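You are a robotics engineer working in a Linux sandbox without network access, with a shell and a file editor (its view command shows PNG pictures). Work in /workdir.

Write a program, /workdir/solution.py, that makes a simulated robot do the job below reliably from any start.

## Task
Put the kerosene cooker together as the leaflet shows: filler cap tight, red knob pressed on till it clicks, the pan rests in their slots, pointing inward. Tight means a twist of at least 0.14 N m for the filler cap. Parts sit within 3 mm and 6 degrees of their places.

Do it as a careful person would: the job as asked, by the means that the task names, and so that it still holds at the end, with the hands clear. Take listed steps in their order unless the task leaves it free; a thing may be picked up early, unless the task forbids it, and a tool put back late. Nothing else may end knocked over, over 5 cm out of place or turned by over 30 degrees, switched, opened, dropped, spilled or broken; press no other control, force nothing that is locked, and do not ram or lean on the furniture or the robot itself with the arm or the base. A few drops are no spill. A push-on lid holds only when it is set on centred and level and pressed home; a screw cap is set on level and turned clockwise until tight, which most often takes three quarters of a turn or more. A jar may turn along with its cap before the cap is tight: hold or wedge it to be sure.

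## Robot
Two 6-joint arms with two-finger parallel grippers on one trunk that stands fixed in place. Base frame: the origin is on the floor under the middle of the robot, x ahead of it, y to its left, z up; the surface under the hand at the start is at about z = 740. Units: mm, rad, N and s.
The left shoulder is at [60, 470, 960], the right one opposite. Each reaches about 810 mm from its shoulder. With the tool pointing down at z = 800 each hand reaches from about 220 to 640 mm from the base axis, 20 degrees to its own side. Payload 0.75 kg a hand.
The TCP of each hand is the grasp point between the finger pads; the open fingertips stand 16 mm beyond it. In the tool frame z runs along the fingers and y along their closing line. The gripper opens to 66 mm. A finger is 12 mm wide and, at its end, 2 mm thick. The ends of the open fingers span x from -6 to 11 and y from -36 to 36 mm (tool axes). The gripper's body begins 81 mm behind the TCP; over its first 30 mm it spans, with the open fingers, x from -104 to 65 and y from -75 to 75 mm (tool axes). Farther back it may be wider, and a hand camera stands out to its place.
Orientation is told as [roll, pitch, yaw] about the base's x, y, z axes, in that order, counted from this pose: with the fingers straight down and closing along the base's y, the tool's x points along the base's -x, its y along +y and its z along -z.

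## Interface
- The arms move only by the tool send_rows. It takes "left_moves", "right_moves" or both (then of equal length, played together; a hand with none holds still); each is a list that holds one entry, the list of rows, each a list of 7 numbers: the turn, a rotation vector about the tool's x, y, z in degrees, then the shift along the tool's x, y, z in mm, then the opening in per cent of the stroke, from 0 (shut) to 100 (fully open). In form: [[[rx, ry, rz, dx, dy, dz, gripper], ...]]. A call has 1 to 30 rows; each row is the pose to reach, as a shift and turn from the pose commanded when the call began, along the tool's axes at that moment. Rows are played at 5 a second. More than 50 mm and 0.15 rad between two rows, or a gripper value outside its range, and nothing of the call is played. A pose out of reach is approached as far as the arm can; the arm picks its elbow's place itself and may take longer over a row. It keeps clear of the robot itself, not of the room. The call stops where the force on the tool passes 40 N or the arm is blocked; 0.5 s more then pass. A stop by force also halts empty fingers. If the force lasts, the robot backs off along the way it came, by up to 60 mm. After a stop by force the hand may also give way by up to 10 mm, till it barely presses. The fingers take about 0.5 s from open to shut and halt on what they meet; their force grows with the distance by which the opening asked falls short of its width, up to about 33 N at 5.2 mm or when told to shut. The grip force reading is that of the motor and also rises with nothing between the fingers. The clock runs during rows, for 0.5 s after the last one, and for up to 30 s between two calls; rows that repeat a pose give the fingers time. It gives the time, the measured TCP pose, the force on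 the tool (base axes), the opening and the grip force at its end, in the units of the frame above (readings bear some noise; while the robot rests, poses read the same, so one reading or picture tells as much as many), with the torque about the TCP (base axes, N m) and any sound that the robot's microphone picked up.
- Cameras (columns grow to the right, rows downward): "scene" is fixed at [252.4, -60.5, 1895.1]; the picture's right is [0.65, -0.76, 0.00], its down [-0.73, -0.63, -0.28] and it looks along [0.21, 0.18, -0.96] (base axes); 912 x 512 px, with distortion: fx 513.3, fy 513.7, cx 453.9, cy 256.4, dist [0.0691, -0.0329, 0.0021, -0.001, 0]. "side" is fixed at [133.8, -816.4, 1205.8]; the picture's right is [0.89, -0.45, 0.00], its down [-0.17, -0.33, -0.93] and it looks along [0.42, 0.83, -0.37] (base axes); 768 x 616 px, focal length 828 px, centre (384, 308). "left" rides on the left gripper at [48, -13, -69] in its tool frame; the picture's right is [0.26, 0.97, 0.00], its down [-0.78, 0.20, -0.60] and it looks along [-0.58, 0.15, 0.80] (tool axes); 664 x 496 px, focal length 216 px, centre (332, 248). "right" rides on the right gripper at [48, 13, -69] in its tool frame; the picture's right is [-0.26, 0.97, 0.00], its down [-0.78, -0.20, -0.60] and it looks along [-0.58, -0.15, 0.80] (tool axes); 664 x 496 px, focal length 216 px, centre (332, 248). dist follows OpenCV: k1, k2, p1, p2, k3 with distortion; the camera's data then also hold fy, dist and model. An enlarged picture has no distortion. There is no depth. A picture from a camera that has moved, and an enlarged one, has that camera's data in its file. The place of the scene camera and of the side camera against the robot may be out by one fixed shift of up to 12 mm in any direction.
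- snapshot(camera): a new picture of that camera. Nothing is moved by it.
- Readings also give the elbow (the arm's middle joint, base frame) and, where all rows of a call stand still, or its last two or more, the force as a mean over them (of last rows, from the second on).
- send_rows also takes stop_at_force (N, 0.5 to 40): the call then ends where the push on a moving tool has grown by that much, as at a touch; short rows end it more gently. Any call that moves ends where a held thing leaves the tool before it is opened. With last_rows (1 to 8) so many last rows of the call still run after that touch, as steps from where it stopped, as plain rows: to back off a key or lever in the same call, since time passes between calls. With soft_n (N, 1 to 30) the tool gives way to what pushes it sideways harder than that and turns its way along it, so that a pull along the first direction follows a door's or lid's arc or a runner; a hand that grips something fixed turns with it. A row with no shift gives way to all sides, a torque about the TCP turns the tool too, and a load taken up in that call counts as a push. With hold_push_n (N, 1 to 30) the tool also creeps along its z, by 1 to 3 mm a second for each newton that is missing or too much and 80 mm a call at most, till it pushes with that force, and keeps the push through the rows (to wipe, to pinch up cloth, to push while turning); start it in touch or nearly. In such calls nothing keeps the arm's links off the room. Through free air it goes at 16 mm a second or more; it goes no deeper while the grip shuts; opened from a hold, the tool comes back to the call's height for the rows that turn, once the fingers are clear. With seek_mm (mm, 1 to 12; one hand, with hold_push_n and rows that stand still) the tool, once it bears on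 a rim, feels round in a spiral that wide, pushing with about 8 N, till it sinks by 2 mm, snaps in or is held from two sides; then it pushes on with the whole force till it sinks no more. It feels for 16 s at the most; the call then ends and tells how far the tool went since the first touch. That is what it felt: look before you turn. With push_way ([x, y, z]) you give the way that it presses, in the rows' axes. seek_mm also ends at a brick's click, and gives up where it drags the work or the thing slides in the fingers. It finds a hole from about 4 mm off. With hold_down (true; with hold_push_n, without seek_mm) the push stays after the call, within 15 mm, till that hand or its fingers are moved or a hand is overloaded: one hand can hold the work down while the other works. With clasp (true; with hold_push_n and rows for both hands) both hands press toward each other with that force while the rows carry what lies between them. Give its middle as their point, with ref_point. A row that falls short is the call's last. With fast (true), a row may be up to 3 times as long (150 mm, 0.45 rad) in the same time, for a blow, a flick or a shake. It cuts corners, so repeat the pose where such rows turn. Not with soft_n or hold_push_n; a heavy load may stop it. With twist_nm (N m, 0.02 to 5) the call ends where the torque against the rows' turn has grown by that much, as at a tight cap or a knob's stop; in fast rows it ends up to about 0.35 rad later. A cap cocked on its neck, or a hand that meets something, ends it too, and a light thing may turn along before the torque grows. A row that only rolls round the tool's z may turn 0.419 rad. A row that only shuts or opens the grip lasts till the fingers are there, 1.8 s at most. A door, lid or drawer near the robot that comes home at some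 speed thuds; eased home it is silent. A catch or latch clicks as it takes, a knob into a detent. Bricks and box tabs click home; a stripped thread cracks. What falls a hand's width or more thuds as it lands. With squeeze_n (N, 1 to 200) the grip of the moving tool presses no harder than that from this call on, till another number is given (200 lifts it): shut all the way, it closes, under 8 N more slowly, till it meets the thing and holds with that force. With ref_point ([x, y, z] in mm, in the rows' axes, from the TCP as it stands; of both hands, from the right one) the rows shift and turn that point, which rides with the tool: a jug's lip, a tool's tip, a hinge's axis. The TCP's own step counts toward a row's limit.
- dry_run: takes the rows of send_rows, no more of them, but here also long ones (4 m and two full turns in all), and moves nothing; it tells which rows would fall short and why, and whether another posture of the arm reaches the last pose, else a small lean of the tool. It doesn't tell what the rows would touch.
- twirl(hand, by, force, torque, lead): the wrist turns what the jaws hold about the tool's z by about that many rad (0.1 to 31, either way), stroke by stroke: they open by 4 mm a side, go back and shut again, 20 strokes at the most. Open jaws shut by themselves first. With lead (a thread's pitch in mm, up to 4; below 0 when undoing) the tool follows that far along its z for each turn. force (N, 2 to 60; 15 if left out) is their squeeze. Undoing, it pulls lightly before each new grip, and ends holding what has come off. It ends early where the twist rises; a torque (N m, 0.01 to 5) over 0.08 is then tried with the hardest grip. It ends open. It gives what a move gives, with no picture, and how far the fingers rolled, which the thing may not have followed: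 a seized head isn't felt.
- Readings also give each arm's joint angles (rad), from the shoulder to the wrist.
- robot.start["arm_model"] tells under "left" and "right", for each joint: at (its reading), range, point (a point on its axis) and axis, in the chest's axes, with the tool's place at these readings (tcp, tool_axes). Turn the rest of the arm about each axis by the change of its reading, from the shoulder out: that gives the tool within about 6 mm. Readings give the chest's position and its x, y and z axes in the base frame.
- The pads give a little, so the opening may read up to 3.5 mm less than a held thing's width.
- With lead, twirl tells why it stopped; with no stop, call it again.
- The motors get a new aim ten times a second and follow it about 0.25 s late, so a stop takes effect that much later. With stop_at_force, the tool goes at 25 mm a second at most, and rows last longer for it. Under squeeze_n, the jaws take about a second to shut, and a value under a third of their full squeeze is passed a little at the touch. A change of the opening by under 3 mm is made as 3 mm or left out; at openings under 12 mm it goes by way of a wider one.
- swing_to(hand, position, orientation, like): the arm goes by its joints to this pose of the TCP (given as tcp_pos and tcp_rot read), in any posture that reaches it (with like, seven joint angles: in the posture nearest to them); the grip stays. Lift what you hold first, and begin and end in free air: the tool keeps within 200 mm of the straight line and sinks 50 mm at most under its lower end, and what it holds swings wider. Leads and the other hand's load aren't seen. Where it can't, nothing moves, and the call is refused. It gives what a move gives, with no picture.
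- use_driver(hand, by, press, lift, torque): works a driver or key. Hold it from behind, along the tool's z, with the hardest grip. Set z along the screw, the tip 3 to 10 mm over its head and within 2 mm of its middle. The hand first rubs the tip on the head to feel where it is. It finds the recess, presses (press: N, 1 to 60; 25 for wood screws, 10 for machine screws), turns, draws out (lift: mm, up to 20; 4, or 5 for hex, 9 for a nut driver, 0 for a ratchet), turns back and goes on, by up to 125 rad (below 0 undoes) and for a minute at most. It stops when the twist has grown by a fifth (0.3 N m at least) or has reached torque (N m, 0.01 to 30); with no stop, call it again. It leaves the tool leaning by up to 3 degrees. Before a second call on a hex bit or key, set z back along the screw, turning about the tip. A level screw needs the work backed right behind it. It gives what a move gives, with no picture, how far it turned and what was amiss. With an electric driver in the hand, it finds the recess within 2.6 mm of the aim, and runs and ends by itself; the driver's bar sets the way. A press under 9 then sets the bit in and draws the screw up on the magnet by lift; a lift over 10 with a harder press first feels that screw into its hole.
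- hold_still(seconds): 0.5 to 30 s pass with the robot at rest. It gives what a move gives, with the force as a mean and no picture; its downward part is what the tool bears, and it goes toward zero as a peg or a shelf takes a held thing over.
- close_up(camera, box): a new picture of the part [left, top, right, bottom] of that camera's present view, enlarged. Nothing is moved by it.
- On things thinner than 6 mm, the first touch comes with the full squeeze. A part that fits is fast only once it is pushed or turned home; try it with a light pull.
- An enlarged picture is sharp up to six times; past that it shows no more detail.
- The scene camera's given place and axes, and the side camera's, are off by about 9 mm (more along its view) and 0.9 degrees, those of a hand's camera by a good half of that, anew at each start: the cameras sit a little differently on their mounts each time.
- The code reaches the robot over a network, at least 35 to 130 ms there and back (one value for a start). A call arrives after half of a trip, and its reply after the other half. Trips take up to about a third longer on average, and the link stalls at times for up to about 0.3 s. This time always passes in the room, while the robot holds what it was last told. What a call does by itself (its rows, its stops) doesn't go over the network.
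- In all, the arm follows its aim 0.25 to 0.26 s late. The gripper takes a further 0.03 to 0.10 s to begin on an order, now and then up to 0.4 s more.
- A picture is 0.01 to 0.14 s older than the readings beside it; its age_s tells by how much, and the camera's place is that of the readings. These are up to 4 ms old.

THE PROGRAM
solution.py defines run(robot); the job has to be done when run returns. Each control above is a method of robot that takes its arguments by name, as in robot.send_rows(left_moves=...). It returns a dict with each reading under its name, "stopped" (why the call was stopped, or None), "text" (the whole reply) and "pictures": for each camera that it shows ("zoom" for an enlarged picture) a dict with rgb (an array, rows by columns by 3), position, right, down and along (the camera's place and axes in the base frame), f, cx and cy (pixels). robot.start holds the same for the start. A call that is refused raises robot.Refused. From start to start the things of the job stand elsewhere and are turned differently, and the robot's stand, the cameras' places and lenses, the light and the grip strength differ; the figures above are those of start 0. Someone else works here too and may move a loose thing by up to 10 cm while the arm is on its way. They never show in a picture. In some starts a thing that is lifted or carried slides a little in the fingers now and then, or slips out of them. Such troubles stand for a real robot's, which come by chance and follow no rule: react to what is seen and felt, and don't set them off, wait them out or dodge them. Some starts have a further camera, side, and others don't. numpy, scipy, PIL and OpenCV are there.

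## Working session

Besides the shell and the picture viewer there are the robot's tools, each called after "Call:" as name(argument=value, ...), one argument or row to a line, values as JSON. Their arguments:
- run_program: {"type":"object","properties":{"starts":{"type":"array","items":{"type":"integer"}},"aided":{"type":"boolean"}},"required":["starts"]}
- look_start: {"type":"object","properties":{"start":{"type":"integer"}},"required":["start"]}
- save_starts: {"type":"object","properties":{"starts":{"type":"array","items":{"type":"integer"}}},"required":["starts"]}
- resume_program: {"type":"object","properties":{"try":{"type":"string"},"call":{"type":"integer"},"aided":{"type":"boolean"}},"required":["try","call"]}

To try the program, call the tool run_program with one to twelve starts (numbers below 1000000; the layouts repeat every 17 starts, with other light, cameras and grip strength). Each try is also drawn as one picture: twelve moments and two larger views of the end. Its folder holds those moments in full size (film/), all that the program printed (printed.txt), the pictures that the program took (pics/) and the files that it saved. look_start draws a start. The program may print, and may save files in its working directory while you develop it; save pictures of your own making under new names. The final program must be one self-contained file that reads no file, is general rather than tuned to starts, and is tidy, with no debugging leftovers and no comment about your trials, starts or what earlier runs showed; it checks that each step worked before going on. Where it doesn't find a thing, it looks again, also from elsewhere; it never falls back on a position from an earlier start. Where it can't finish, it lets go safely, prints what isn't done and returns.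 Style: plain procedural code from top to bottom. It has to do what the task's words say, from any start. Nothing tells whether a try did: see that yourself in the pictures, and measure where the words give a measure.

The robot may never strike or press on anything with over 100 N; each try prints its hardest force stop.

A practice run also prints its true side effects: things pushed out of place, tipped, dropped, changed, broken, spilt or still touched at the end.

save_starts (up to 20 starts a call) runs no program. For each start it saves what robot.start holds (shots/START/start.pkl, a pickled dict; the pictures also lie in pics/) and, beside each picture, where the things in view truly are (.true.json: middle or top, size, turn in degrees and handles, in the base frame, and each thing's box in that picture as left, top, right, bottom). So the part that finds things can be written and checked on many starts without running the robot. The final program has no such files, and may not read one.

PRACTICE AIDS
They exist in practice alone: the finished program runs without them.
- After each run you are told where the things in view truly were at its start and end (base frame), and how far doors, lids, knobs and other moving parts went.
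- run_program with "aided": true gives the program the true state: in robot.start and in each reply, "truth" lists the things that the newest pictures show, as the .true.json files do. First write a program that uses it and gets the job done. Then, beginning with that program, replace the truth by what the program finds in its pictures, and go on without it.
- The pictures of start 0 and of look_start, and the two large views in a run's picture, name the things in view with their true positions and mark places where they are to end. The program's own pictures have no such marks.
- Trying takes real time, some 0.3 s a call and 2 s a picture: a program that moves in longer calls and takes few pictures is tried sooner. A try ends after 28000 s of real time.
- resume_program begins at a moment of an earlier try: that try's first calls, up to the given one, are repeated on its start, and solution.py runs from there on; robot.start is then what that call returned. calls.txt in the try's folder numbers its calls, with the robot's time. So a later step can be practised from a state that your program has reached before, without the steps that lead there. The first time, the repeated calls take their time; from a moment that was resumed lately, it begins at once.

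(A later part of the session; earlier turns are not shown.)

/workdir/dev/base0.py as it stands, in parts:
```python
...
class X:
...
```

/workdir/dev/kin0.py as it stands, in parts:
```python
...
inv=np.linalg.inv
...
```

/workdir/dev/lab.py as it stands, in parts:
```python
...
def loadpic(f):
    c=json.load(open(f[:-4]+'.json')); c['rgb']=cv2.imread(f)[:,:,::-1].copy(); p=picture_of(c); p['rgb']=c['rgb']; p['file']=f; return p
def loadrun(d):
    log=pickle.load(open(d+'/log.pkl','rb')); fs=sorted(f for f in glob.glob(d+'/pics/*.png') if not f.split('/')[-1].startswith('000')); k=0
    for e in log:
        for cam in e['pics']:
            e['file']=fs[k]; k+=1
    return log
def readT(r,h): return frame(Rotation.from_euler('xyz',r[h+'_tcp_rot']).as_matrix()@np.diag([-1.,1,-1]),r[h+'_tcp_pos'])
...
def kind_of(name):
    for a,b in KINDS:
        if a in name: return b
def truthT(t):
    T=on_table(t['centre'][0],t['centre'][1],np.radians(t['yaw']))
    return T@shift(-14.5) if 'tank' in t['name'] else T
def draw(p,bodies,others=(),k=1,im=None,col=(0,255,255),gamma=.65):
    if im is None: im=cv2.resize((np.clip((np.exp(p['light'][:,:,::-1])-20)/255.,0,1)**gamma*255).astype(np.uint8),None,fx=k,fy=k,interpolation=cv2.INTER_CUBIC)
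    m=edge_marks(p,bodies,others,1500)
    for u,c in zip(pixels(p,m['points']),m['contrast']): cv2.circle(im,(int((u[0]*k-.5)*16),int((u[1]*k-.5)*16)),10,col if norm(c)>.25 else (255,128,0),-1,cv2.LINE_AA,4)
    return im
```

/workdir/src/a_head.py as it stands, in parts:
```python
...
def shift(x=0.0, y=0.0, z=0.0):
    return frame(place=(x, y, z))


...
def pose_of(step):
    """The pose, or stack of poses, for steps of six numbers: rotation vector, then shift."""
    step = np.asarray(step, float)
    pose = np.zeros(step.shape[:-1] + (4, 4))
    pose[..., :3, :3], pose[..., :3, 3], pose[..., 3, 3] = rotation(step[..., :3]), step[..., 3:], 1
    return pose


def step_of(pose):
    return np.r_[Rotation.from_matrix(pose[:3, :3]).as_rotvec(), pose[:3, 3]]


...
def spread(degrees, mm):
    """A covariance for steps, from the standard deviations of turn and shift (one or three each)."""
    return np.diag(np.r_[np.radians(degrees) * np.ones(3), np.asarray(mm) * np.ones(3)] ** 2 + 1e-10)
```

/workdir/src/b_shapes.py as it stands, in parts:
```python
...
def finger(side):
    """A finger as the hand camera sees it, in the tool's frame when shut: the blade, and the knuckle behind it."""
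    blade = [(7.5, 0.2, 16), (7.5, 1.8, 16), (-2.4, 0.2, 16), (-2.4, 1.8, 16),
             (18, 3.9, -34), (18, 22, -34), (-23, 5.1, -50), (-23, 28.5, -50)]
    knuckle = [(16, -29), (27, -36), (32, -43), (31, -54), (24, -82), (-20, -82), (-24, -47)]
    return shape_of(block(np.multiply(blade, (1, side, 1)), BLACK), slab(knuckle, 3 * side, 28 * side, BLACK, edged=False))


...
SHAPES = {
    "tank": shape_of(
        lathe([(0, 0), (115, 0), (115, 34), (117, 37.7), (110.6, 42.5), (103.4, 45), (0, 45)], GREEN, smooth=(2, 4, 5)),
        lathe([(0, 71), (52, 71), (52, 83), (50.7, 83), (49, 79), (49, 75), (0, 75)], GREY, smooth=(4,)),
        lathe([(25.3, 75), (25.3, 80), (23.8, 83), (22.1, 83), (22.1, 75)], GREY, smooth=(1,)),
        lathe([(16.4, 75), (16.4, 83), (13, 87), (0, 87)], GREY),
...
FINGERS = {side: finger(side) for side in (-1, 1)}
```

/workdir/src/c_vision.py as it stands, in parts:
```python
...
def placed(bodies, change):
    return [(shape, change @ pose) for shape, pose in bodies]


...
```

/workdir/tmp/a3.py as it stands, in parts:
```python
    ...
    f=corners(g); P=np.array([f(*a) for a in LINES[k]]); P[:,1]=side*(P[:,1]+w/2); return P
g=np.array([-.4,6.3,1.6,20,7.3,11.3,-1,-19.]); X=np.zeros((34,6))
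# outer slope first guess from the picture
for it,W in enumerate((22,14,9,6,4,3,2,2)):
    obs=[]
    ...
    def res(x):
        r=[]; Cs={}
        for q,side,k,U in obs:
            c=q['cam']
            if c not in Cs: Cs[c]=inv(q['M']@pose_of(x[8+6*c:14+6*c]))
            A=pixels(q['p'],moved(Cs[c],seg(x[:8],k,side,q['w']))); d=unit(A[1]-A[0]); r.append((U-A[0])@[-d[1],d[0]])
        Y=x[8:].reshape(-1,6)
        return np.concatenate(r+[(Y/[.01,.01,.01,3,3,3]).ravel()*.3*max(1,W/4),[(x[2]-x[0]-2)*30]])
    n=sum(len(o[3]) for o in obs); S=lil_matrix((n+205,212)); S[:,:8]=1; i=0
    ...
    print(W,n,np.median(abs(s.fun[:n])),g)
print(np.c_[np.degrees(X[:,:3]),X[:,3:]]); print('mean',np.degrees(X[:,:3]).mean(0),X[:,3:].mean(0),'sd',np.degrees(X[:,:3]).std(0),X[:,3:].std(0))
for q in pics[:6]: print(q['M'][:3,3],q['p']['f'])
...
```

View /workdir/tmp/m.png

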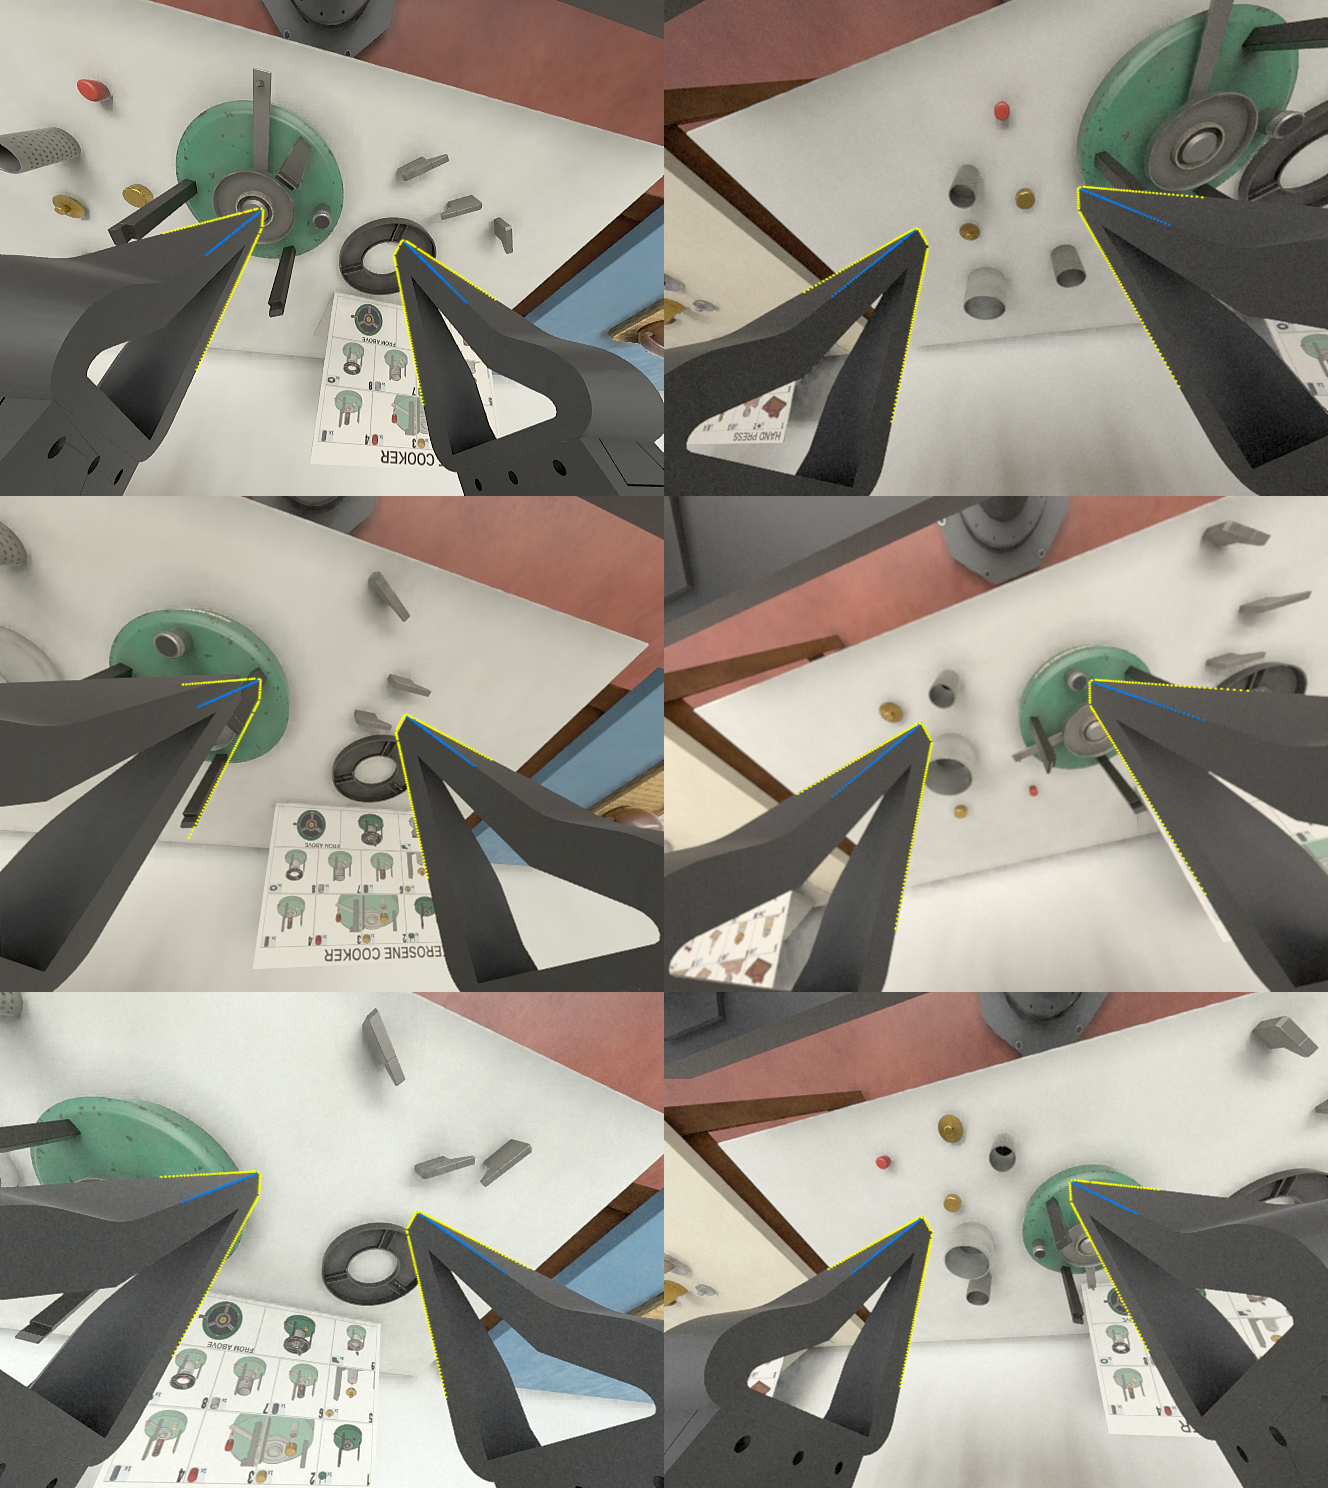

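```bash
cd /workdir; python3 - <<'E'
s=open('tmp/a3.py').read()
s=s.replace("g=np.array([-.4,6.3,1.6,20,7.3,11.3,-1,-19.]); X=np.zeros((34,6))","g=np.array([.26,4.42,1.74,24.26,7.5,12.6,-2.4,-18.67]); X=np.array([step_of(inv(q['M'])@pose_of(x)@q['M']) for q,x in zip(pics,pickle.load(open('/workdir/tmp/X.pkl','rb')))])")
s=s.replace("(22,14,9,6,4,3,2,2)","(8,5,4,3,2,2)").replace("[.01,.01,.01,3,3,3]","[.007,.007,.007,4,4,4]").replace("*30]])","*1]])")
s=s.replace("print(np.c_[np.degrees(X[:,:3]),X[:,3:]]);","print(np.c_[np.degrees(X[:,:3]),X[:,3:]][::3]);")
s+="""
i=0; R={}
for q,side,k,U in obs: R.setdefault((q['h'],side,k),[]).append(s.fun[i:i+len(U)]); i+=len(U)
for k in sorted(R): r=np.concatenate(R[k]); print(k,len(r),'%.2f %.2f'%(np.median(r),np.median(abs(r))))
"""
open('tmp/a3.py','w').write(s)
E
python3 tmp/a3.py
```

```text
8 1299 0.2829600593433862 [  0.25   4.66   1.12  23.77   7.54  12.8   -2.43 -19.01]
5 1335 0.16864926951136358 [  0.08   4.83   0.88  23.73   7.56  12.75  -2.34 -19.51]
4 2098 0.28072927870472786 [ -0.05   4.62   1.11  24.63   7.52  12.43  -2.24 -19.15]
3 2052 0.21534076834912896 [ -0.04   4.52   1.29  24.41   7.5   12.52  -2.23 -19.03]
2 1957 0.16138505124690378 [  0.01   4.45   1.57  24.13   7.47  12.61  -2.25 -18.87]
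2 1951 0.15364354571311817 [  0.02   4.42   1.68  23.9    7.46  12.69  -2.26 -18.78]
[[ 0.26  0.01  0.02  0.39  0.22 -0.84]
 [ 0.41  0.16  0.5  -0.87 -1.28  6.12]
 [ 0.64  0.54 -0.39 -0.71  4.92 -3.39]
 [ 1.    0.12  0.21 -1.56 -0.3  -2.21]
 [-5.44 -1.3  -3.03 -0.14 -4.7   1.78]
 [ 0.23  0.99  0.49 -3.44  1.97  3.18]
 [ 5.02  0.53  0.21  0.46 10.89 -1.84]
 [ 0.19  0.   -0.07 -0.75  0.72 -1.4 ]
 [-1.88  0.63  0.62  1.23 -6.94  2.67]
 [ 0.55  0.96  0.2  -3.74 -3.13  8.32]
 [ 1.14  0.54 -0.39 -2.43  4.87 -4.03]
 [ 1.11  0.11  0.34  1.2   0.62 -0.51]]
mean [-0.12 -0.    0.2 ] [0.46 0.12 0.98] sd [1.96 0.87 1.18] [2.79 4.52 4.26]
[ 47.99 -12.48 -69.75] 216.5
[ 47.2   12.13 -68.43] 216.5
[ 48.34 -12.61 -70.23] 216.5
[ 46.98  12.14 -68.64] 216.5
[ 47.41 -12.41 -69.79] 216.5
[ 48.38  11.87 -68.58] 216.5
('left', -1, 0) 76 -0.03 0.09
('left', -1, 1) 169 0.12 0.35
('left', -1, 2) 154 -0.03 0.09
('left', -1, 3) 27 0.01 0.12
('left', 1, 0) 165 0.02 0.17
('left', 1, 1) 179 0.08 0.24
('left', 1, 2) 128 -0.04 0.10
('left', 1, 3) 20 -0.00 0.06
('right', -1, 0) 201 0.01 0.10
('right', -1, 1) 168 -0.18 0.31
('right', -1, 2) 154 0.04 0.08
('right', -1, 3) 40 -0.01 0.17
('right', 1, 0) 102 0.00 0.23
('right', 1, 1) 155 -0.15 0.37
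('right', 1, 2) 188 0.05 0.11
('right', 1, 3) 25 0.05 0.19
```

```bash
cd /workdir; sed -i "s/step_of(inv(q\['M'\])@pose_of(x)@q\['M'\])/x/" tmp/a3.py; python3 tmp/a3.py
```

```text
8 2100 0.123912070714831 [  0.22   4.74   1.38  23.41   7.52  13.18  -2.45 -19.13]
5 2062 0.0993913356800791 [  0.2    4.87   1.45  23.34   7.5   13.19  -2.43 -19.4 ]
4 3021 0.16878969835807517 [  0.12   4.69   1.48  25.11   7.49  12.5   -2.4  -19.14]
3 2983 0.15561954660798138 [  0.14   4.59   1.6   24.76   7.49  12.55  -2.38 -18.98]
2 2937 0.14106373356857585 [  0.16   4.54   1.68  24.62   7.49  12.59  -2.37 -18.89]
2 2934 0.1388642372804736 [  0.17   4.51   1.69  24.57   7.49  12.61  -2.37 -18.85]
[[ 0.2   0.03  0.01  0.35  0.17 -1.19]
 [ 0.33  0.05  0.52 -0.67 -1.36  5.83]
 [-0.22  0.62  0.75 -1.46  2.   -2.06]
 [ 0.49  0.17  0.81  4.   -1.49  0.73]
 [-0.51 -0.83  0.32 -1.23  1.07  5.83]
 [ 0.18  1.    0.48 -3.47  1.94  2.87]
 [ 0.1  -0.65 -0.48 -4.06  1.4  -1.44]
 [ 0.16  0.05 -0.08 -0.83  0.7  -1.74]
 [-0.41 -0.09  0.96  4.15 -1.66  5.15]
 [ 0.45  0.94  0.19 -3.73 -3.25  8.09]
 [ 0.38 -0.54  0.35 -1.42 -1.79 -4.22]
 [ 1.05  0.09  0.33  1.26  0.55 -0.83]]
mean [0.15 0.03 0.14] [-0.08  0.28  0.76] sd [0.3  0.55 0.45] [3.17 2.42 4.96]
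[ 47.99 -12.48 -69.75] 216.5
[ 47.2   12.13 -68.43] 216.5
[ 48.34 -12.61 -70.23] 216.5
[ 46.98  12.14 -68.64] 216.5
[ 47.41 -12.41 -69.79] 216.5
[ 48.38  11.87 -68.58] 216.5
('left', -1, 0) 184 -0.02 0.10
('left', -1, 1) 211 0.17 0.21
('left', -1, 2) 211 -0.09 0.13
('left', -1, 3) 41 -0.02 0.11
('left', 1, 0) 251 -0.01 0.13
('left', 1, 1) 261 0.13 0.16
('left', 1, 2) 217 -0.05 0.10
('left', 1, 3) 51 -0.01 0.09
('right', -1, 0) 277 0.03 0.09
('right', -1, 1) 260 -0.19 0.22
('right', -1, 2) 264 0.09 0.11
('right', -1, 3) 57 0.07 0.10
('right', 1, 0) 162 0.02 0.14
('right', 1, 1) 218 -0.24 0.29
('right', 1, 2) 235 0.08 0.12
('right', 1, 3) 34 0.02 0.21
```

```bash
cd /workdir; python3 - <<'E'
s=open('src/b_shapes.py').read()
s=s.replace("""[(7.5, 0.2, 16), (7.5, 1.8, 16), (-2.4, 0.2, 16), (-2.4, 1.8, 16),
             (18, 3.9, -34), (18, 22, -34), (-23, 5.1, -50), (-23, 28.5, -50)]""","""[(7.5, 0.17, 16), (7.5, 1.7, 16), (-2.37, 0.17, 16), (-2.37, 1.7, 16),
             (18, 3.93, -34), (18, 22.2, -34), (-23.1, 5.13, -50), (-23.1, 28.7, -50)]""")
s=s.replace("knuckle = [(16, -29), (27, -36), (32, -43), (31, -54), (24, -82), (-20, -82), (-24, -47)]","knuckle = [(17, -31), (27, -37), (31, -44), (30, -54), (24, -82), (-20, -82), (-24, -49)]")
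open('src/b_shapes.py','w').write(s)
E
cat > tmp/a5.py <<'E'
exec(open('/workdir/dev/lab.py').read())
log=loadrun('/workdir/runs/008_start10'); st=pickle.load(open('/workdir/shots/10/start.pkl','rb'))
things={}
for e in log:
    for t in e['reply'].get('truth') or []:
        if kind_of(t['name']) and t['name']!='x' and 'leaflet' not in t['name']: things[(t['name'],t['centre'][0]//20,t['centre'][1]//20)]=t
world=[(SHAPES[kind_of(t['name'])],truthT(t)) for t in things.values()]; print([(k[0],t['centre'][:2],t['yaw']) for k,t in things.items()])
def fing(C,w): return [(FINGERS[s],C@shift(0,s*w/2)) for s in (-1,1)]
mount={}
for e in log:
    if e['tag'] and e['tag'][0]=='finger' and e['name']=='snapshot' and e['tag'][1] not in mount:
        h=e['tag'][1]; p=loadpic(e['file']); C=inv(p['pose'])@readT(e['state'],h)
        f=fit(p,fing(C,65.9),[],np.eye(4),spread(.5,4)); mount[h]=f['change']@C; print(h,f['step'],f['share'])
out=[]; ims=[]
for e in log:
    if e['tag'] and e['tag'][0] in('big','small') and e['name']=='snapshot':
        h=e['tag'][1]; p=loadpic(e['file']); R=readT(e['state'],h); C=mount[h]; t=time.time()
        B=placed(world,C@inv(R)); F=fing(C,e['state'][h+'_grip_width'])
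        f=fit(p,B,F,C,spread(3,8))
        T=R@inv(pose_of(f['step']))
        d=step_of(inv(R)@T)
        print(e['n'],e['tag'],R[:3,3].round(),np.array(e['state'][h+'_joint angles'])[[0,1,3,4,5,6]],'|',np.degrees(R[:3,:3]@d[:3]),R[:3,:3]@d[3:],'%.2f %d %.2fs'%(f['score'],f['length'].sum(),time.time()-t))
        out.append(dict(h=h,R=R,T=T,q=np.array(e['state'][h+'_joint angles'])[[0,1,3,4,5,6]],score=f['score'],gained=f['gained'],tag=e['tag'],file=e['file'],cmd=e['cmd'][h]))
        ims.append(draw(p,placed(B,f['change'])+F))
pickle.dump((out,mount,[(kind_of(t['name']),truthT(t)) for t in things.values()]),open('/workdir/tmp/err.pkl','wb'))
cv2.imwrite('/workdir/tmp/m.png',np.vstack([np.hstack(ims[i:i+2]) for i in (0,6,26)]))
E
python3 tmp/a5.py
```

```text
[('kerosene cooker tank', [549.0, -51.0], 6.0), ('narrow flame sleeve', [363.0, -176.0], -68.0), ('flame spreader', [320.0, -256.0], 38.0), ('wide flame sleeve', [671.0, -297.0], 20.0), ('heat drum', [548.0, -284.0], 59.0), ('cooker top ring', [586.0, 287.0], -86.0), ('pan rest', [386.0, 299.0], -55.0), ('pan rest', [306.0, 179.0], -129.0), ('pan rest', [364.0, 369.0], 155.0), ('filler cap', [448.0, -298.0], 8.0), ('wick lever knob', [346.0, -394.0], 7.0)]
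right [-0.    0.    0.    0.47 -0.16  2.03] [0.98 0.68]
left [ 0.    0.01  0.    1.27 -1.68 -6.07] [0.66 0.92]
3 ('big', 'right') [ 469. -309.  979.] [ 0.37 -0.06  2.07  0.03  0.45  0.7 ] | [-3.97  1.28  2.97] [ 3.48  0.48 -4.6 ] 0.45 2140 0.19s
5 ('big', 'right') [ 443. -266.  988.] [ 0.48 -0.09  2.07  0.02  0.48 -0.2 ] | [-3.52 -0.72  2.58] [-2.27 -1.95 -7.93] 0.57 3358 0.24s
7 ('big', 'right') [ 340. -237. 1005.] [ 0.69 -0.35  2.27  0.    0.52 -1.1 ] | [-2.79 -1.18  2.34] [ 0.32 -3.01 -9.63] 0.62 3084 0.24s
9 ('big', 'right') [ 412. -125.  982.] [0.77 0.49 1.13 0.   1.53 0.36] | [-2.92  0.47  2.51] [ 4.13 -3.79 -1.45] 0.57 3394 0.18s
11 ('big', 'right') [ 384.  -49. 1017.] [0.91 0.71 0.64 0.   1.8  0.06] | [-2.37 -0.56  2.19] [ 3.08 -5.57 -0.03] 0.60 4338 0.22s
13 ('big', 'right') [ 499. -242. 1001.] [ 0.48  0.25  1.47  0.01  1.09 -1.6 ] | [-2.37  0.2   1.68] [-1.59 -4.54 -5.44] 0.47 4193 0.23s
15 ('small', 'right') [ 498. -239. 1003.] [ 0.48  0.25  1.47  0.01  1.09 -1.6 ] | [-2.48  0.14  2.32] [ 0.7  -4.88 -4.24] 0.53 4190 0.23s
17 ('small', 'right') [ 497. -231. 1008.] [ 0.5   0.25  1.45  0.    1.09 -1.58] | [-2.28  0.28  2.3 ] [ 1.81 -4.97 -5.67] 0.54 4161 0.24s
19 ('small', 'right') [ 498. -233. 1007.] [ 0.5   0.26  1.45  0.    1.09 -1.58] | [-2.31  0.19  2.24] [ 1.12 -4.82 -5.81] 0.52 4180 0.23s
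21 ('small', 'right') [ 498. -241. 1001.] [ 0.48  0.25  1.47  0.01  1.08 -1.6 ] | [-2.3   0.13  2.45] [ 1.14 -5.25 -5.26] 0.52 4249 0.23s
23 ('small', 'right') [ 498. -249. 1002.] [ 0.46  0.24  1.49  0.02  1.08 -1.62] | [-2.33  0.16  2.49] [ 1.09 -4.39 -5.95] 0.52 4246 0.24s
25 ('small', 'right') [ 503. -252. 1008.] [ 0.45  0.24  1.47  0.02  1.09 -1.63] | [-2.48 -0.    2.89] [ 2.18 -4.15 -5.39] 0.51 4287 0.24s
27 ('small', 'right') [ 510. -252. 1007.] [ 0.44  0.27  1.44  0.02  1.1  -1.64] | [-2.43  0.01  2.65] [ 1.68 -3.73 -5.84] 0.53 4232 0.24s
29 ('small', 'right') [ 508. -253. 1002.] [ 0.44  0.27  1.45  0.02  1.09 -1.64] | [-2.19  0.36  2.05] [ 0.07 -5.24 -5.8 ] 0.51 4279 0.17s
31 ('small', 'right') [ 500. -253. 1003.] [ 0.45  0.24  1.49  0.02  1.08 -1.63] | [-2.35  0.16  2.45] [ 0.65 -4.99 -5.14] 0.51 4278 0.16s
33 ('small', 'right') [ 500. -253.  998.] [ 0.45  0.24  1.5   0.02  1.06 -1.63] | [-2.2   0.36  2.33] [ 1.04 -5.26 -6.21] 0.51 4210 0.21s
35 ('small', 'right') [ 497. -254.  997.] [ 0.45  0.24  1.5   0.02  1.08 -1.63] | [-2.23  0.36  2.27] [ 0.32 -5.25 -4.53] 0.51 4259 0.19s
37 ('big', 'right') [ 342. -151.  997.] [ 0.85  0.24  1.46  0.    1.44 -0.55] | [-2.27 -0.72  2.7 ] [ 3.33 -6.35 -0.78] 0.54 4131 0.15s
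39 ('big', 'right') [ 468. -143. 1016.] [ 0.67  0.65  0.74  0.    1.76 -1.22] | [-1.85  0.11  1.92] [ 3.23 -5.39 -2.35] 0.58 4065 0.19s
41 ('big', 'right') [ 516. -248.  976.] [ 0.45  0.57  1.02  0.01  1.57 -1.17] | [-1.71  0.35  2.48] [ 1.43 -5.12 -4.76] 0.53 5113 0.16s
43 ('big', 'right') [ 380.   19. 1022.] [ 0.99  0.61  0.84 -0.01  1.36 -1.44] | [-1.94 -1.37  2.13] [ 4.13 -6.08 -3.16] 0.80 2023 0.17s
45 ('big', 'right') [455. -52. 968.] [ 0.81  0.38  1.51 -0.01  0.58 -0.56] | [-2.55 -1.16  2.2 ] [ 1.86 -3.69 -8.39] 0.75 3514 0.18s
47 ('big', 'right') [ 522. -267.  990.] [ 0.41  0.54  1.03  0.01  1.57 -0.54] | [-3.08  0.71  2.32] [ 1.16 -1.6  -0.81] 0.55 3250 0.12s
49 ('small', 'right') [ 523. -262.  990.] [ 0.42  0.55  1.    0.01  1.6  -0.53] | [-2.97  0.71  2.19] [ 1.44 -1.71 -1.26] 0.53 3183 0.12s
51 ('small', 'right') [ 524. -254.  990.] [ 0.43  0.57  0.96  0.01  1.61 -0.52] | [-2.45  0.51  2.03] [-0.12 -3.53 -3.04] 0.54 3238 0.12s
53 ('small', 'right') [ 524. -256.  985.] [ 0.43  0.58  0.98  0.01  1.6  -0.52] | [-2.99  0.53  2.23] [ 0.73 -2.07 -1.42] 0.55 3290 0.13s
55 ('small', 'right') [ 525. -265.  980.] [ 0.41  0.57  1.    0.01  1.59 -0.53] | [-2.07  0.5   2.02] [-1.34 -4.84 -4.38] 0.53 3116 0.15s
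57 ('small', 'right') [ 526. -272.  980.] [ 0.4   0.56  1.02  0.01  1.58 -0.55] | [-2.87  0.67  2.3 ] [ 0.32 -1.79 -1.22] 0.53 3218 0.13s
59 ('small', 'right') [ 530. -272.  990.] [ 0.39  0.56  0.98  0.01  1.6  -0.55] | [-3.01  0.61  2.15] [ 0.47 -1.72 -1.26] 0.52 3137 0.12s
61 ('small', 'right') [ 537. -273.  990.] [ 0.39  0.6   0.92  0.01  1.63 -0.56] | [-3.06  0.74  2.15] [ 1.19 -1.45 -1.28] 0.56 3050 0.12s
63 ('small', 'right') [ 534. -275.  981.] [ 0.39  0.59  0.97  0.01  1.61 -0.56] | [-2.93  0.66  2.24] [ 0.6  -1.57 -1.26] 0.55 3149 0.13s
65 ('small', 'right') [ 527. -276.  982.] [ 0.39  0.56  1.02  0.01  1.58 -0.56] | [-2.95  0.73  2.42] [ 1.45 -1.83 -0.78] 0.50 3184 0.13s
67 ('small', 'right') [ 527. -276.  976.] [ 0.39  0.56  1.04  0.01  1.56 -0.56] | [-2.21  0.41  2.  ] [-1.72 -4.49 -4.2 ] 0.50 3090 0.16s
69 ('small', 'right') [ 524. -277.  977.] [ 0.39  0.55  1.04  0.01  1.58 -0.56] | [-2.92  0.78  2.25] [ 0.75 -1.84 -1.04] 0.55 3245 0.13s
71 ('big', 'right') [ 546. -314.  983.] [0.3  0.57 0.99 0.01 1.58 0.06] | [-3.01  0.71  2.61] [ 0.33 -1.39 -1.53] 0.59 2987 0.16s
73 ('big', 'right') [ 573. -110.  994.] [ 0.61  0.54  1.16  0.01  0.77 -0.66] | [-3.31 -0.79  1.6 ] [ 0.85 -1.94 -8.08] 0.79 2692 0.15s
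75 ('big', 'right') [ 397. -240.  984.] [ 0.59 -0.17  2.18  0.02  0.44  1.66] | [-3.93 -0.    2.45] [-0.57  1.35 -7.52] 0.56 3642 0.17s
77 ('big', 'right') [552. -14. 994.] [0.75 0.73 0.83 0.   0.89 0.72] | [-3.37 -0.8   1.24] [ 2.23 -1.95 -7.74] 0.71 3840 0.21s
79 ('big', 'right') [ 526. -195.  991.] [ 0.53  0.24  1.63  0.01  0.59 -0.5 ] | [-3.61 -0.41  1.98] [-1.19 -0.93 -7.58] 0.68 3196 0.16s
81 ('big', 'right') [ 549.  -82. 1003.] [0.67 0.51 1.18 0.   0.76 1.16] | [-3.66 -0.29  1.58] [ 1.25 -0.37 -7.5 ] 0.70 3334 0.19s
83 ('small', 'right') [ 549.  -75. 1003.] [ 0.68  0.53  1.15 -0.    0.77  1.17] | [-3.74 -0.36  1.64] [ 1.35 -0.46 -7.43] 0.73 3332 0.16s
85 ('small', 'right') [ 548.  -66. 1004.] [ 0.69  0.55  1.11 -0.01  0.79  1.19] | [-3.74 -0.37  1.67] [ 1.42 -0.39 -7.38] 0.71 3196 0.22s
87 ('small', 'right') [547. -68. 997.] [ 0.69  0.55  1.13 -0.01  0.78  1.19] | [-3.73 -0.3   1.59] [ 1.45 -0.91 -8.25] 0.72 3198 0.23s
89 ('small', 'right') [549. -77. 992.] [0.68 0.54 1.16 0.01 0.76 1.17] | [-3.68 -0.28  1.63] [ 0.97 -0.6  -7.87] 0.72 3347 0.23s
91 ('small', 'right') [549. -84. 992.] [0.67 0.52 1.19 0.02 0.75 1.15] | [-3.67 -0.24  1.68] [ 0.86 -0.56 -7.87] 0.70 3369 0.16s
93 ('small', 'right') [ 554.  -86. 1001.] [0.65 0.52 1.17 0.03 0.76 1.13] | [-3.67 -0.19  1.61] [ 0.99 -0.59 -7.71] 0.70 3285 0.17s
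95 ('small', 'right') [ 562.  -87. 1002.] [0.64 0.54 1.13 0.04 0.78 1.12] | [-3.76 -0.36  1.57] [ 0.61 -0.27 -7.51] 0.71 3154 0.16s
97 ('small', 'right') [560. -89. 991.] [0.64 0.54 1.16 0.03 0.77 1.12] | [-3.69 -0.28  1.77] [ 0.63 -0.47 -7.87] 0.71 3263 0.17s
99 ('small', 'right') [552. -88. 992.] [0.65 0.52 1.19 0.02 0.75 1.13] | [-3.61 -0.26  1.74] [ 0.67 -0.61 -8.04] 0.71 3331 0.16s
101 ('small', 'right') [552. -89. 987.] [0.65 0.52 1.21 0.02 0.73 1.14] | [-3.64 -0.23  1.79] [ 0.72 -0.55 -8.05] 0.69 3329 0.17s
103 ('small', 'right') [550. -90. 986.] [0.66 0.52 1.21 0.02 0.74 1.14] | [-3.68 -0.23  1.8 ] [ 0.84 -0.53 -7.51] 0.68 3405 0.16s
105 ('big', 'right') [ 533. -213.  981.] [0.49 0.7  0.76 0.01 1.67 0.48] | [-2.95  0.67  1.85] [-0.27 -2.15 -3.19] 0.58 3878 0.20s
107 ('big', 'right') [ 446. -203.  994.] [ 0.6   0.41  1.23  0.01  1.52 -1.3 ] | [-1.75  0.05  2.46] [ 1.66 -6.29 -4.32] 0.48 4129 0.19s
109 ('big', 'right') [526. -92. 999.] [0.68 0.68 0.79 0.01 1.33 0.5 ] | [-2.8   0.04  2.  ] [ 2.57 -4.42 -5.37] 0.61 5557 0.24s
111 ('big', 'right') [361. -28. 989.] [0.97 0.69 0.76 0.   1.69 0.71] | [-2.78  0.16  2.25] [ 5.12 -4.31 -0.11] 0.62 3535 0.18s
128 ('big', 'left') [ 483.  322. 1016.] [0.33 0.31 1.29 0.01 1.54 1.1 ] | [-0.33  1.39  2.13] [-1.89  0.91 -0.59] 0.82 1772 0.20s
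130 ('big', 'left') [ 537.  179. 1017.] [0.55 0.28 1.5  0.01 0.69 0.01] | [-1.13  1.34  1.91] [ 0.54  5.76 -6.36] 0.59 3752 0.24s
132 ('big', 'left') [354. 136. 985.] [ 0.85  0.1   1.74 -0.01  0.95 -1.4 ] | [-0.88  1.29  2.28] [ 0.62  6.04 -6.4 ] 0.69 2929 0.21s
134 ('big', 'left') [466. 246. 987.] [0.5  0.   1.97 0.01 0.48 0.09] | [-1.05  1.19  2.21] [-0.35  5.1  -6.55] 0.69 4301 0.22s
136 ('big', 'left') [371. 315. 996.] [ 0.46 -0.39  2.34  0.01  0.49 -0.79] | [-0.73  1.7   2.22] [ 1.61  0.94 -2.36] 0.70 2917 0.20s
138 ('big', 'left') [392. 273. 998.] [0.53 0.1  1.65 0.01 1.38 1.81] | [-0.22  1.75  2.25] [-0.6   0.99 -1.12] 0.83 1905 0.21s
140 ('small', 'left') [392. 275. 996.] [0.53 0.1  1.66 0.01 1.38 1.81] | [-0.27  1.76  2.3 ] [-0.84  1.46 -0.71] 0.82 1933 0.18s
142 ('small', 'left') [393. 282. 993.] [0.51 0.1  1.67 0.01 1.37 1.79] | [-0.17  1.65  2.33] [-1.13  1.1  -1.04] 0.82 1987 0.22s
144 ('small', 'left') [391. 280. 993.] [0.52 0.1  1.67 0.01 1.38 1.8 ] | [-0.19  1.67  2.29] [-1.03  1.31 -0.95] 0.84 1965 0.20s
146 ('small', 'left') [391. 273. 998.] [0.53 0.1  1.66 0.01 1.38 1.81] | [-0.19  1.71  2.26] [-0.88  0.92 -0.65] 0.83 1920 0.19s
148 ('small', 'left') [391. 263. 997.] [0.55 0.12 1.64 0.01 1.38 1.83] | [-0.31  1.64  2.33] [-0.68  1.55 -0.95] 0.84 1832 0.21s
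150 ('small', 'left') [397. 260. 997.] [0.55 0.14 1.61 0.01 1.39 1.83] | [-0.26  1.77  2.27] [-0.52  1.55 -0.74] 0.84 1779 0.17s
152 ('small', 'left') [405. 261. 996.] [0.54 0.16 1.58 0.01 1.4  1.82] | [-0.22  1.66  2.29] [-0.69  1.11 -0.55] 0.83 1822 0.21s
154 ('small', 'left') [404. 262. 993.] [0.54 0.16 1.59 0.01 1.4  1.82] | [-0.12  1.68  2.27] [-0.95  1.21 -0.7 ] 0.83 1836 0.19s
156 ('small', 'left') [395. 262. 993.] [0.55 0.14 1.62 0.01 1.39 1.83] | [-0.16  1.67  2.25] [-0.93  1.29 -0.47] 0.83 1832 0.19s
158 ('small', 'left') [395. 262. 988.] [0.55 0.14 1.64 0.01 1.36 1.83] | [-0.26  1.77  2.33] [-0.88  1.29 -1.  ] 0.84 1813 0.20s
160 ('small', 'left') [392. 264. 990.] [0.55 0.14 1.63 0.01 1.38 1.83] | [-0.17  1.73  2.33] [-0.76  0.97 -0.49] 0.83 1889 0.17s
162 ('big', 'left') [ 496.  212. 1004.] [ 0.53  0.28  1.42  0.    1.09 -0.4 ] | [0.16 0.67 2.39] [-2.6   0.15 -4.41] 0.80 2436 0.17s
164 ('big', 'left') [427. 196. 999.] [0.64 0.34 1.31 0.01 1.48 0.  ] | [0.86 1.4  2.21] [ 0.3   1.02 -1.48] 0.74 2488 0.12s
166 ('big', 'left') [ 337.  137. 1025.] [ 0.88  0.26  1.35 -0.    1.54 -0.81] | [0.27 0.55 2.09] [-0.71  4.3  -2.03] 0.71 2836 0.19s
168 ('big', 'left') [411. 327. 988.] [ 0.38 -0.27  2.26  0.02  0.46  1.32] | [-1.82  2.28  2.02] [ 1.32  3.75 -2.34] 0.77 1790 0.19s
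170 ('big', 'left') [ 492.  259. 1010.] [0.45 0.43 1.13 0.01 1.58 1.  ] | [-0.28  1.26  1.96] [-3.02  2.48  0.65] 0.74 1820 0.22s
172 ('big', 'left') [339. 120. 990.] [ 0.9   0.33  1.36 -0.    1.46 -0.08] | [0.84 0.78 2.1 ] [-0.55  4.35 -2.97] 0.73 4461 0.22s
174 ('small', 'left') [336. 125. 990.] [ 0.9   0.3   1.4  -0.    1.45 -0.09] | [0.96 0.86 2.1 ] [-0.44  4.36 -2.47] 0.72 4320 0.20s
176 ('small', 'left') [337. 133. 991.] [ 0.88  0.28  1.42 -0.    1.45 -0.1 ] | [0.79 0.51 2.2 ] [-1.51  3.77 -3.76] 0.74 4225 0.23s
178 ('small', 'left') [338. 132. 996.] [ 0.88  0.28  1.41 -0.    1.45 -0.1 ] | [0.91 0.97 2.11] [ 0.05  3.2  -2.01] 0.76 4239 0.21s
180 ('small', 'left') [338. 123. 997.] [ 0.9   0.3   1.38 -0.    1.46 -0.09] | [0.81 0.54 2.2 ] [-1.36  3.7  -3.82] 0.73 4319 0.19s
182 ('small', 'left') [338. 115. 996.] [ 0.91  0.33  1.34 -0.    1.47 -0.08] | [0.94 0.96 2.06] [-0.02  3.24 -2.1 ] 0.74 4418 0.23s
184 ('small', 'left') [342. 113. 997.] [ 0.9   0.34  1.32 -0.    1.48 -0.08] | [0.85 0.87 2.11] [-0.09  3.45 -2.44] 0.74 4401 0.20s
186 ('small', 'left') [350. 113. 997.] [ 0.89  0.36  1.29 -0.    1.49 -0.1 ] | [0.88 0.73 2.25] [-0.95  3.25 -3.01] 0.76 4298 0.21s
188 ('small', 'left') [349. 112. 995.] [ 0.89  0.36  1.3  -0.    1.49 -0.09] | [0.75 0.52 2.13] [-1.53  3.85 -3.69] 0.71 4361 0.23s
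190 ('small', 'left') [341. 112. 991.] [ 0.91  0.35  1.32 -0.    1.48 -0.08] | [1.03 1.11 2.19] [ 0.13  3.42 -1.86] 0.73 4519 0.21s
192 ('small', 'left') [340. 113. 982.] [ 0.91  0.35  1.35 -0.    1.45 -0.08] | [0.86 0.72 2.24] [-0.89  3.6  -2.85] 0.72 4540 0.20s
194 ('small', 'left') [338. 115. 986.] [ 0.91  0.35  1.35 -0.    1.47 -0.08] | [1.   0.84 2.12] [-0.1   3.53 -2.52] 0.74 4456 0.23s
196 ('big', 'left') [ 367.   37. 1008.] [ 0.96  0.68  0.72 -0.    1.75  1.11] | [0.84 1.37 2.16] [ 0.43  2.75 -1.18] 0.75 2941 0.13s
198 ('big', 'left') [ 496.  276. 1007.] [0.41 0.43 1.14 0.01 1.58 0.39] | [0.86 1.16 2.07] [-1.83 -1.45 -0.86] 0.71 2667 0.15s
200 ('big', 'left') [410. 249. 986.] [ 0.56 -0.    1.86  0.01  0.94  1.76] | [-0.22  1.97  2.18] [-0.23 -0.3  -1.32] 0.77 1600 0.15s
202 ('big', 'left') [ 472.  242. 1004.] [0.5  0.4  1.2  0.01 1.54 0.44] | [0.72 1.55 2.17] [ 0.23 -0.12 -1.19] 0.71 2872 0.14s
204 ('big', 'left') [ 340.   22. 1014.] [ 1.01  0.67  0.71 -0.01  1.76 -1.3 ] | [-0.09  0.89  2.12] [ 1.11  4.57 -4.57] 0.70 4119 0.20s
206 ('big', 'left') [340.  -5. 987.] [ 1.04  0.28  1.59 -0.01  0.59 -1.55] | [-1.21  1.62  2.25] [ 1.92  6.08 -7.57] 0.73 2391 0.17s
208 ('small', 'left') [336.  -0. 988.] [ 1.04  0.26  1.63 -0.01  0.57 -1.56] | [-1.11  1.64  2.22] [ 1.94  6.11 -7.46] 0.73 2382 0.19s
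210 ('small', 'left') [335.   9. 988.] [ 1.03  0.23  1.67  0.01  0.56 -1.58] | [-1.14  1.63  2.18] [ 2.02  5.67 -8.07] 0.73 2362 0.20s
212 ('small', 'left') [338.   7. 994.] [ 1.03  0.23  1.65 -0.    0.57 -1.57] | [-1.24  1.68  2.25] [ 1.78  5.6  -7.8 ] 0.72 2364 0.18s
214 ('small', 'left') [337.  -2. 995.] [ 1.04  0.25  1.62 -0.02  0.58 -1.55] | [-1.1   1.63  2.2 ] [ 1.96  5.89 -7.76] 0.76 2370 0.18s
216 ('small', 'left') [338. -10. 996.] [ 1.05  0.27  1.58 -0.02  0.59 -1.54] | [-1.05  1.65  2.18] [ 2.13  5.64 -7.83] 0.76 2346 0.23s
218 ('small', 'left') [341. -12. 995.] [ 1.04  0.28  1.57 -0.01  0.6  -1.56] | [-1.21  1.65  2.25] [ 2.09  6.06 -7.64] 0.75 2368 0.24s
220 ('small', 'left') [349. -11. 996.] [ 1.03  0.29  1.55  0.01  0.6  -1.58] | [-1.15  1.67  2.17] [ 2.02  5.74 -7.5 ] 0.71 2338 0.19s
222 ('small', 'left') [347. -12. 994.] [ 1.03  0.3   1.55 -0.    0.6  -1.57] | [-1.16  1.64  2.14] [ 2.04  6.1  -7.75] 0.72 2323 0.27s
224 ('small', 'left') [340. -12. 988.] [ 1.05  0.3   1.57 -0.02  0.59 -1.54] | [-1.11  1.59  2.19] [ 2.02  5.81 -8.04] 0.74 2400 0.22s
226 ('small', 'left') [340. -12. 984.] [ 1.05  0.3   1.58 -0.02  0.57 -1.54] | [-1.17  1.68  2.21] [ 2.17  5.78 -7.96] 0.75 2396 0.26s
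228 ('small', 'left') [338. -10. 982.] [ 1.05  0.3   1.58 -0.02  0.59 -1.54] | [-1.08  1.7   2.23] [ 2.02  5.98 -7.7 ] 0.75 2443 0.24s
230 ('big', 'left') [491.  51. 991.] [ 0.77  0.43  1.35 -0.    0.67 -1.54] | [-1.38  1.75  1.63] [ 4.    5.3  -7.03] 0.69 3450 0.22s
232 ('big', 'left') [ 529.  196. 1011.] [ 0.53  0.78  0.52  0.01  1.84 -1.78] | [0.02 1.03 1.81] [ 1.49  1.02 -2.4 ] 0.71 3361 0.19s
234 ('big', 'left') [449. 210. 978.] [ 0.59  0.4   1.29  0.01  1.46 -1.84] | [-0.    1.3   2.24] [ 2.31  1.08 -1.58] 0.73 2820 0.16s
236 ('big', 'left') [354.  34. 999.] [ 0.98  0.64  0.81 -0.01  1.69 -0.15] | [0.86 0.64 1.96] [ 0.03  3.64 -2.96] 0.71 3902 0.21s
```

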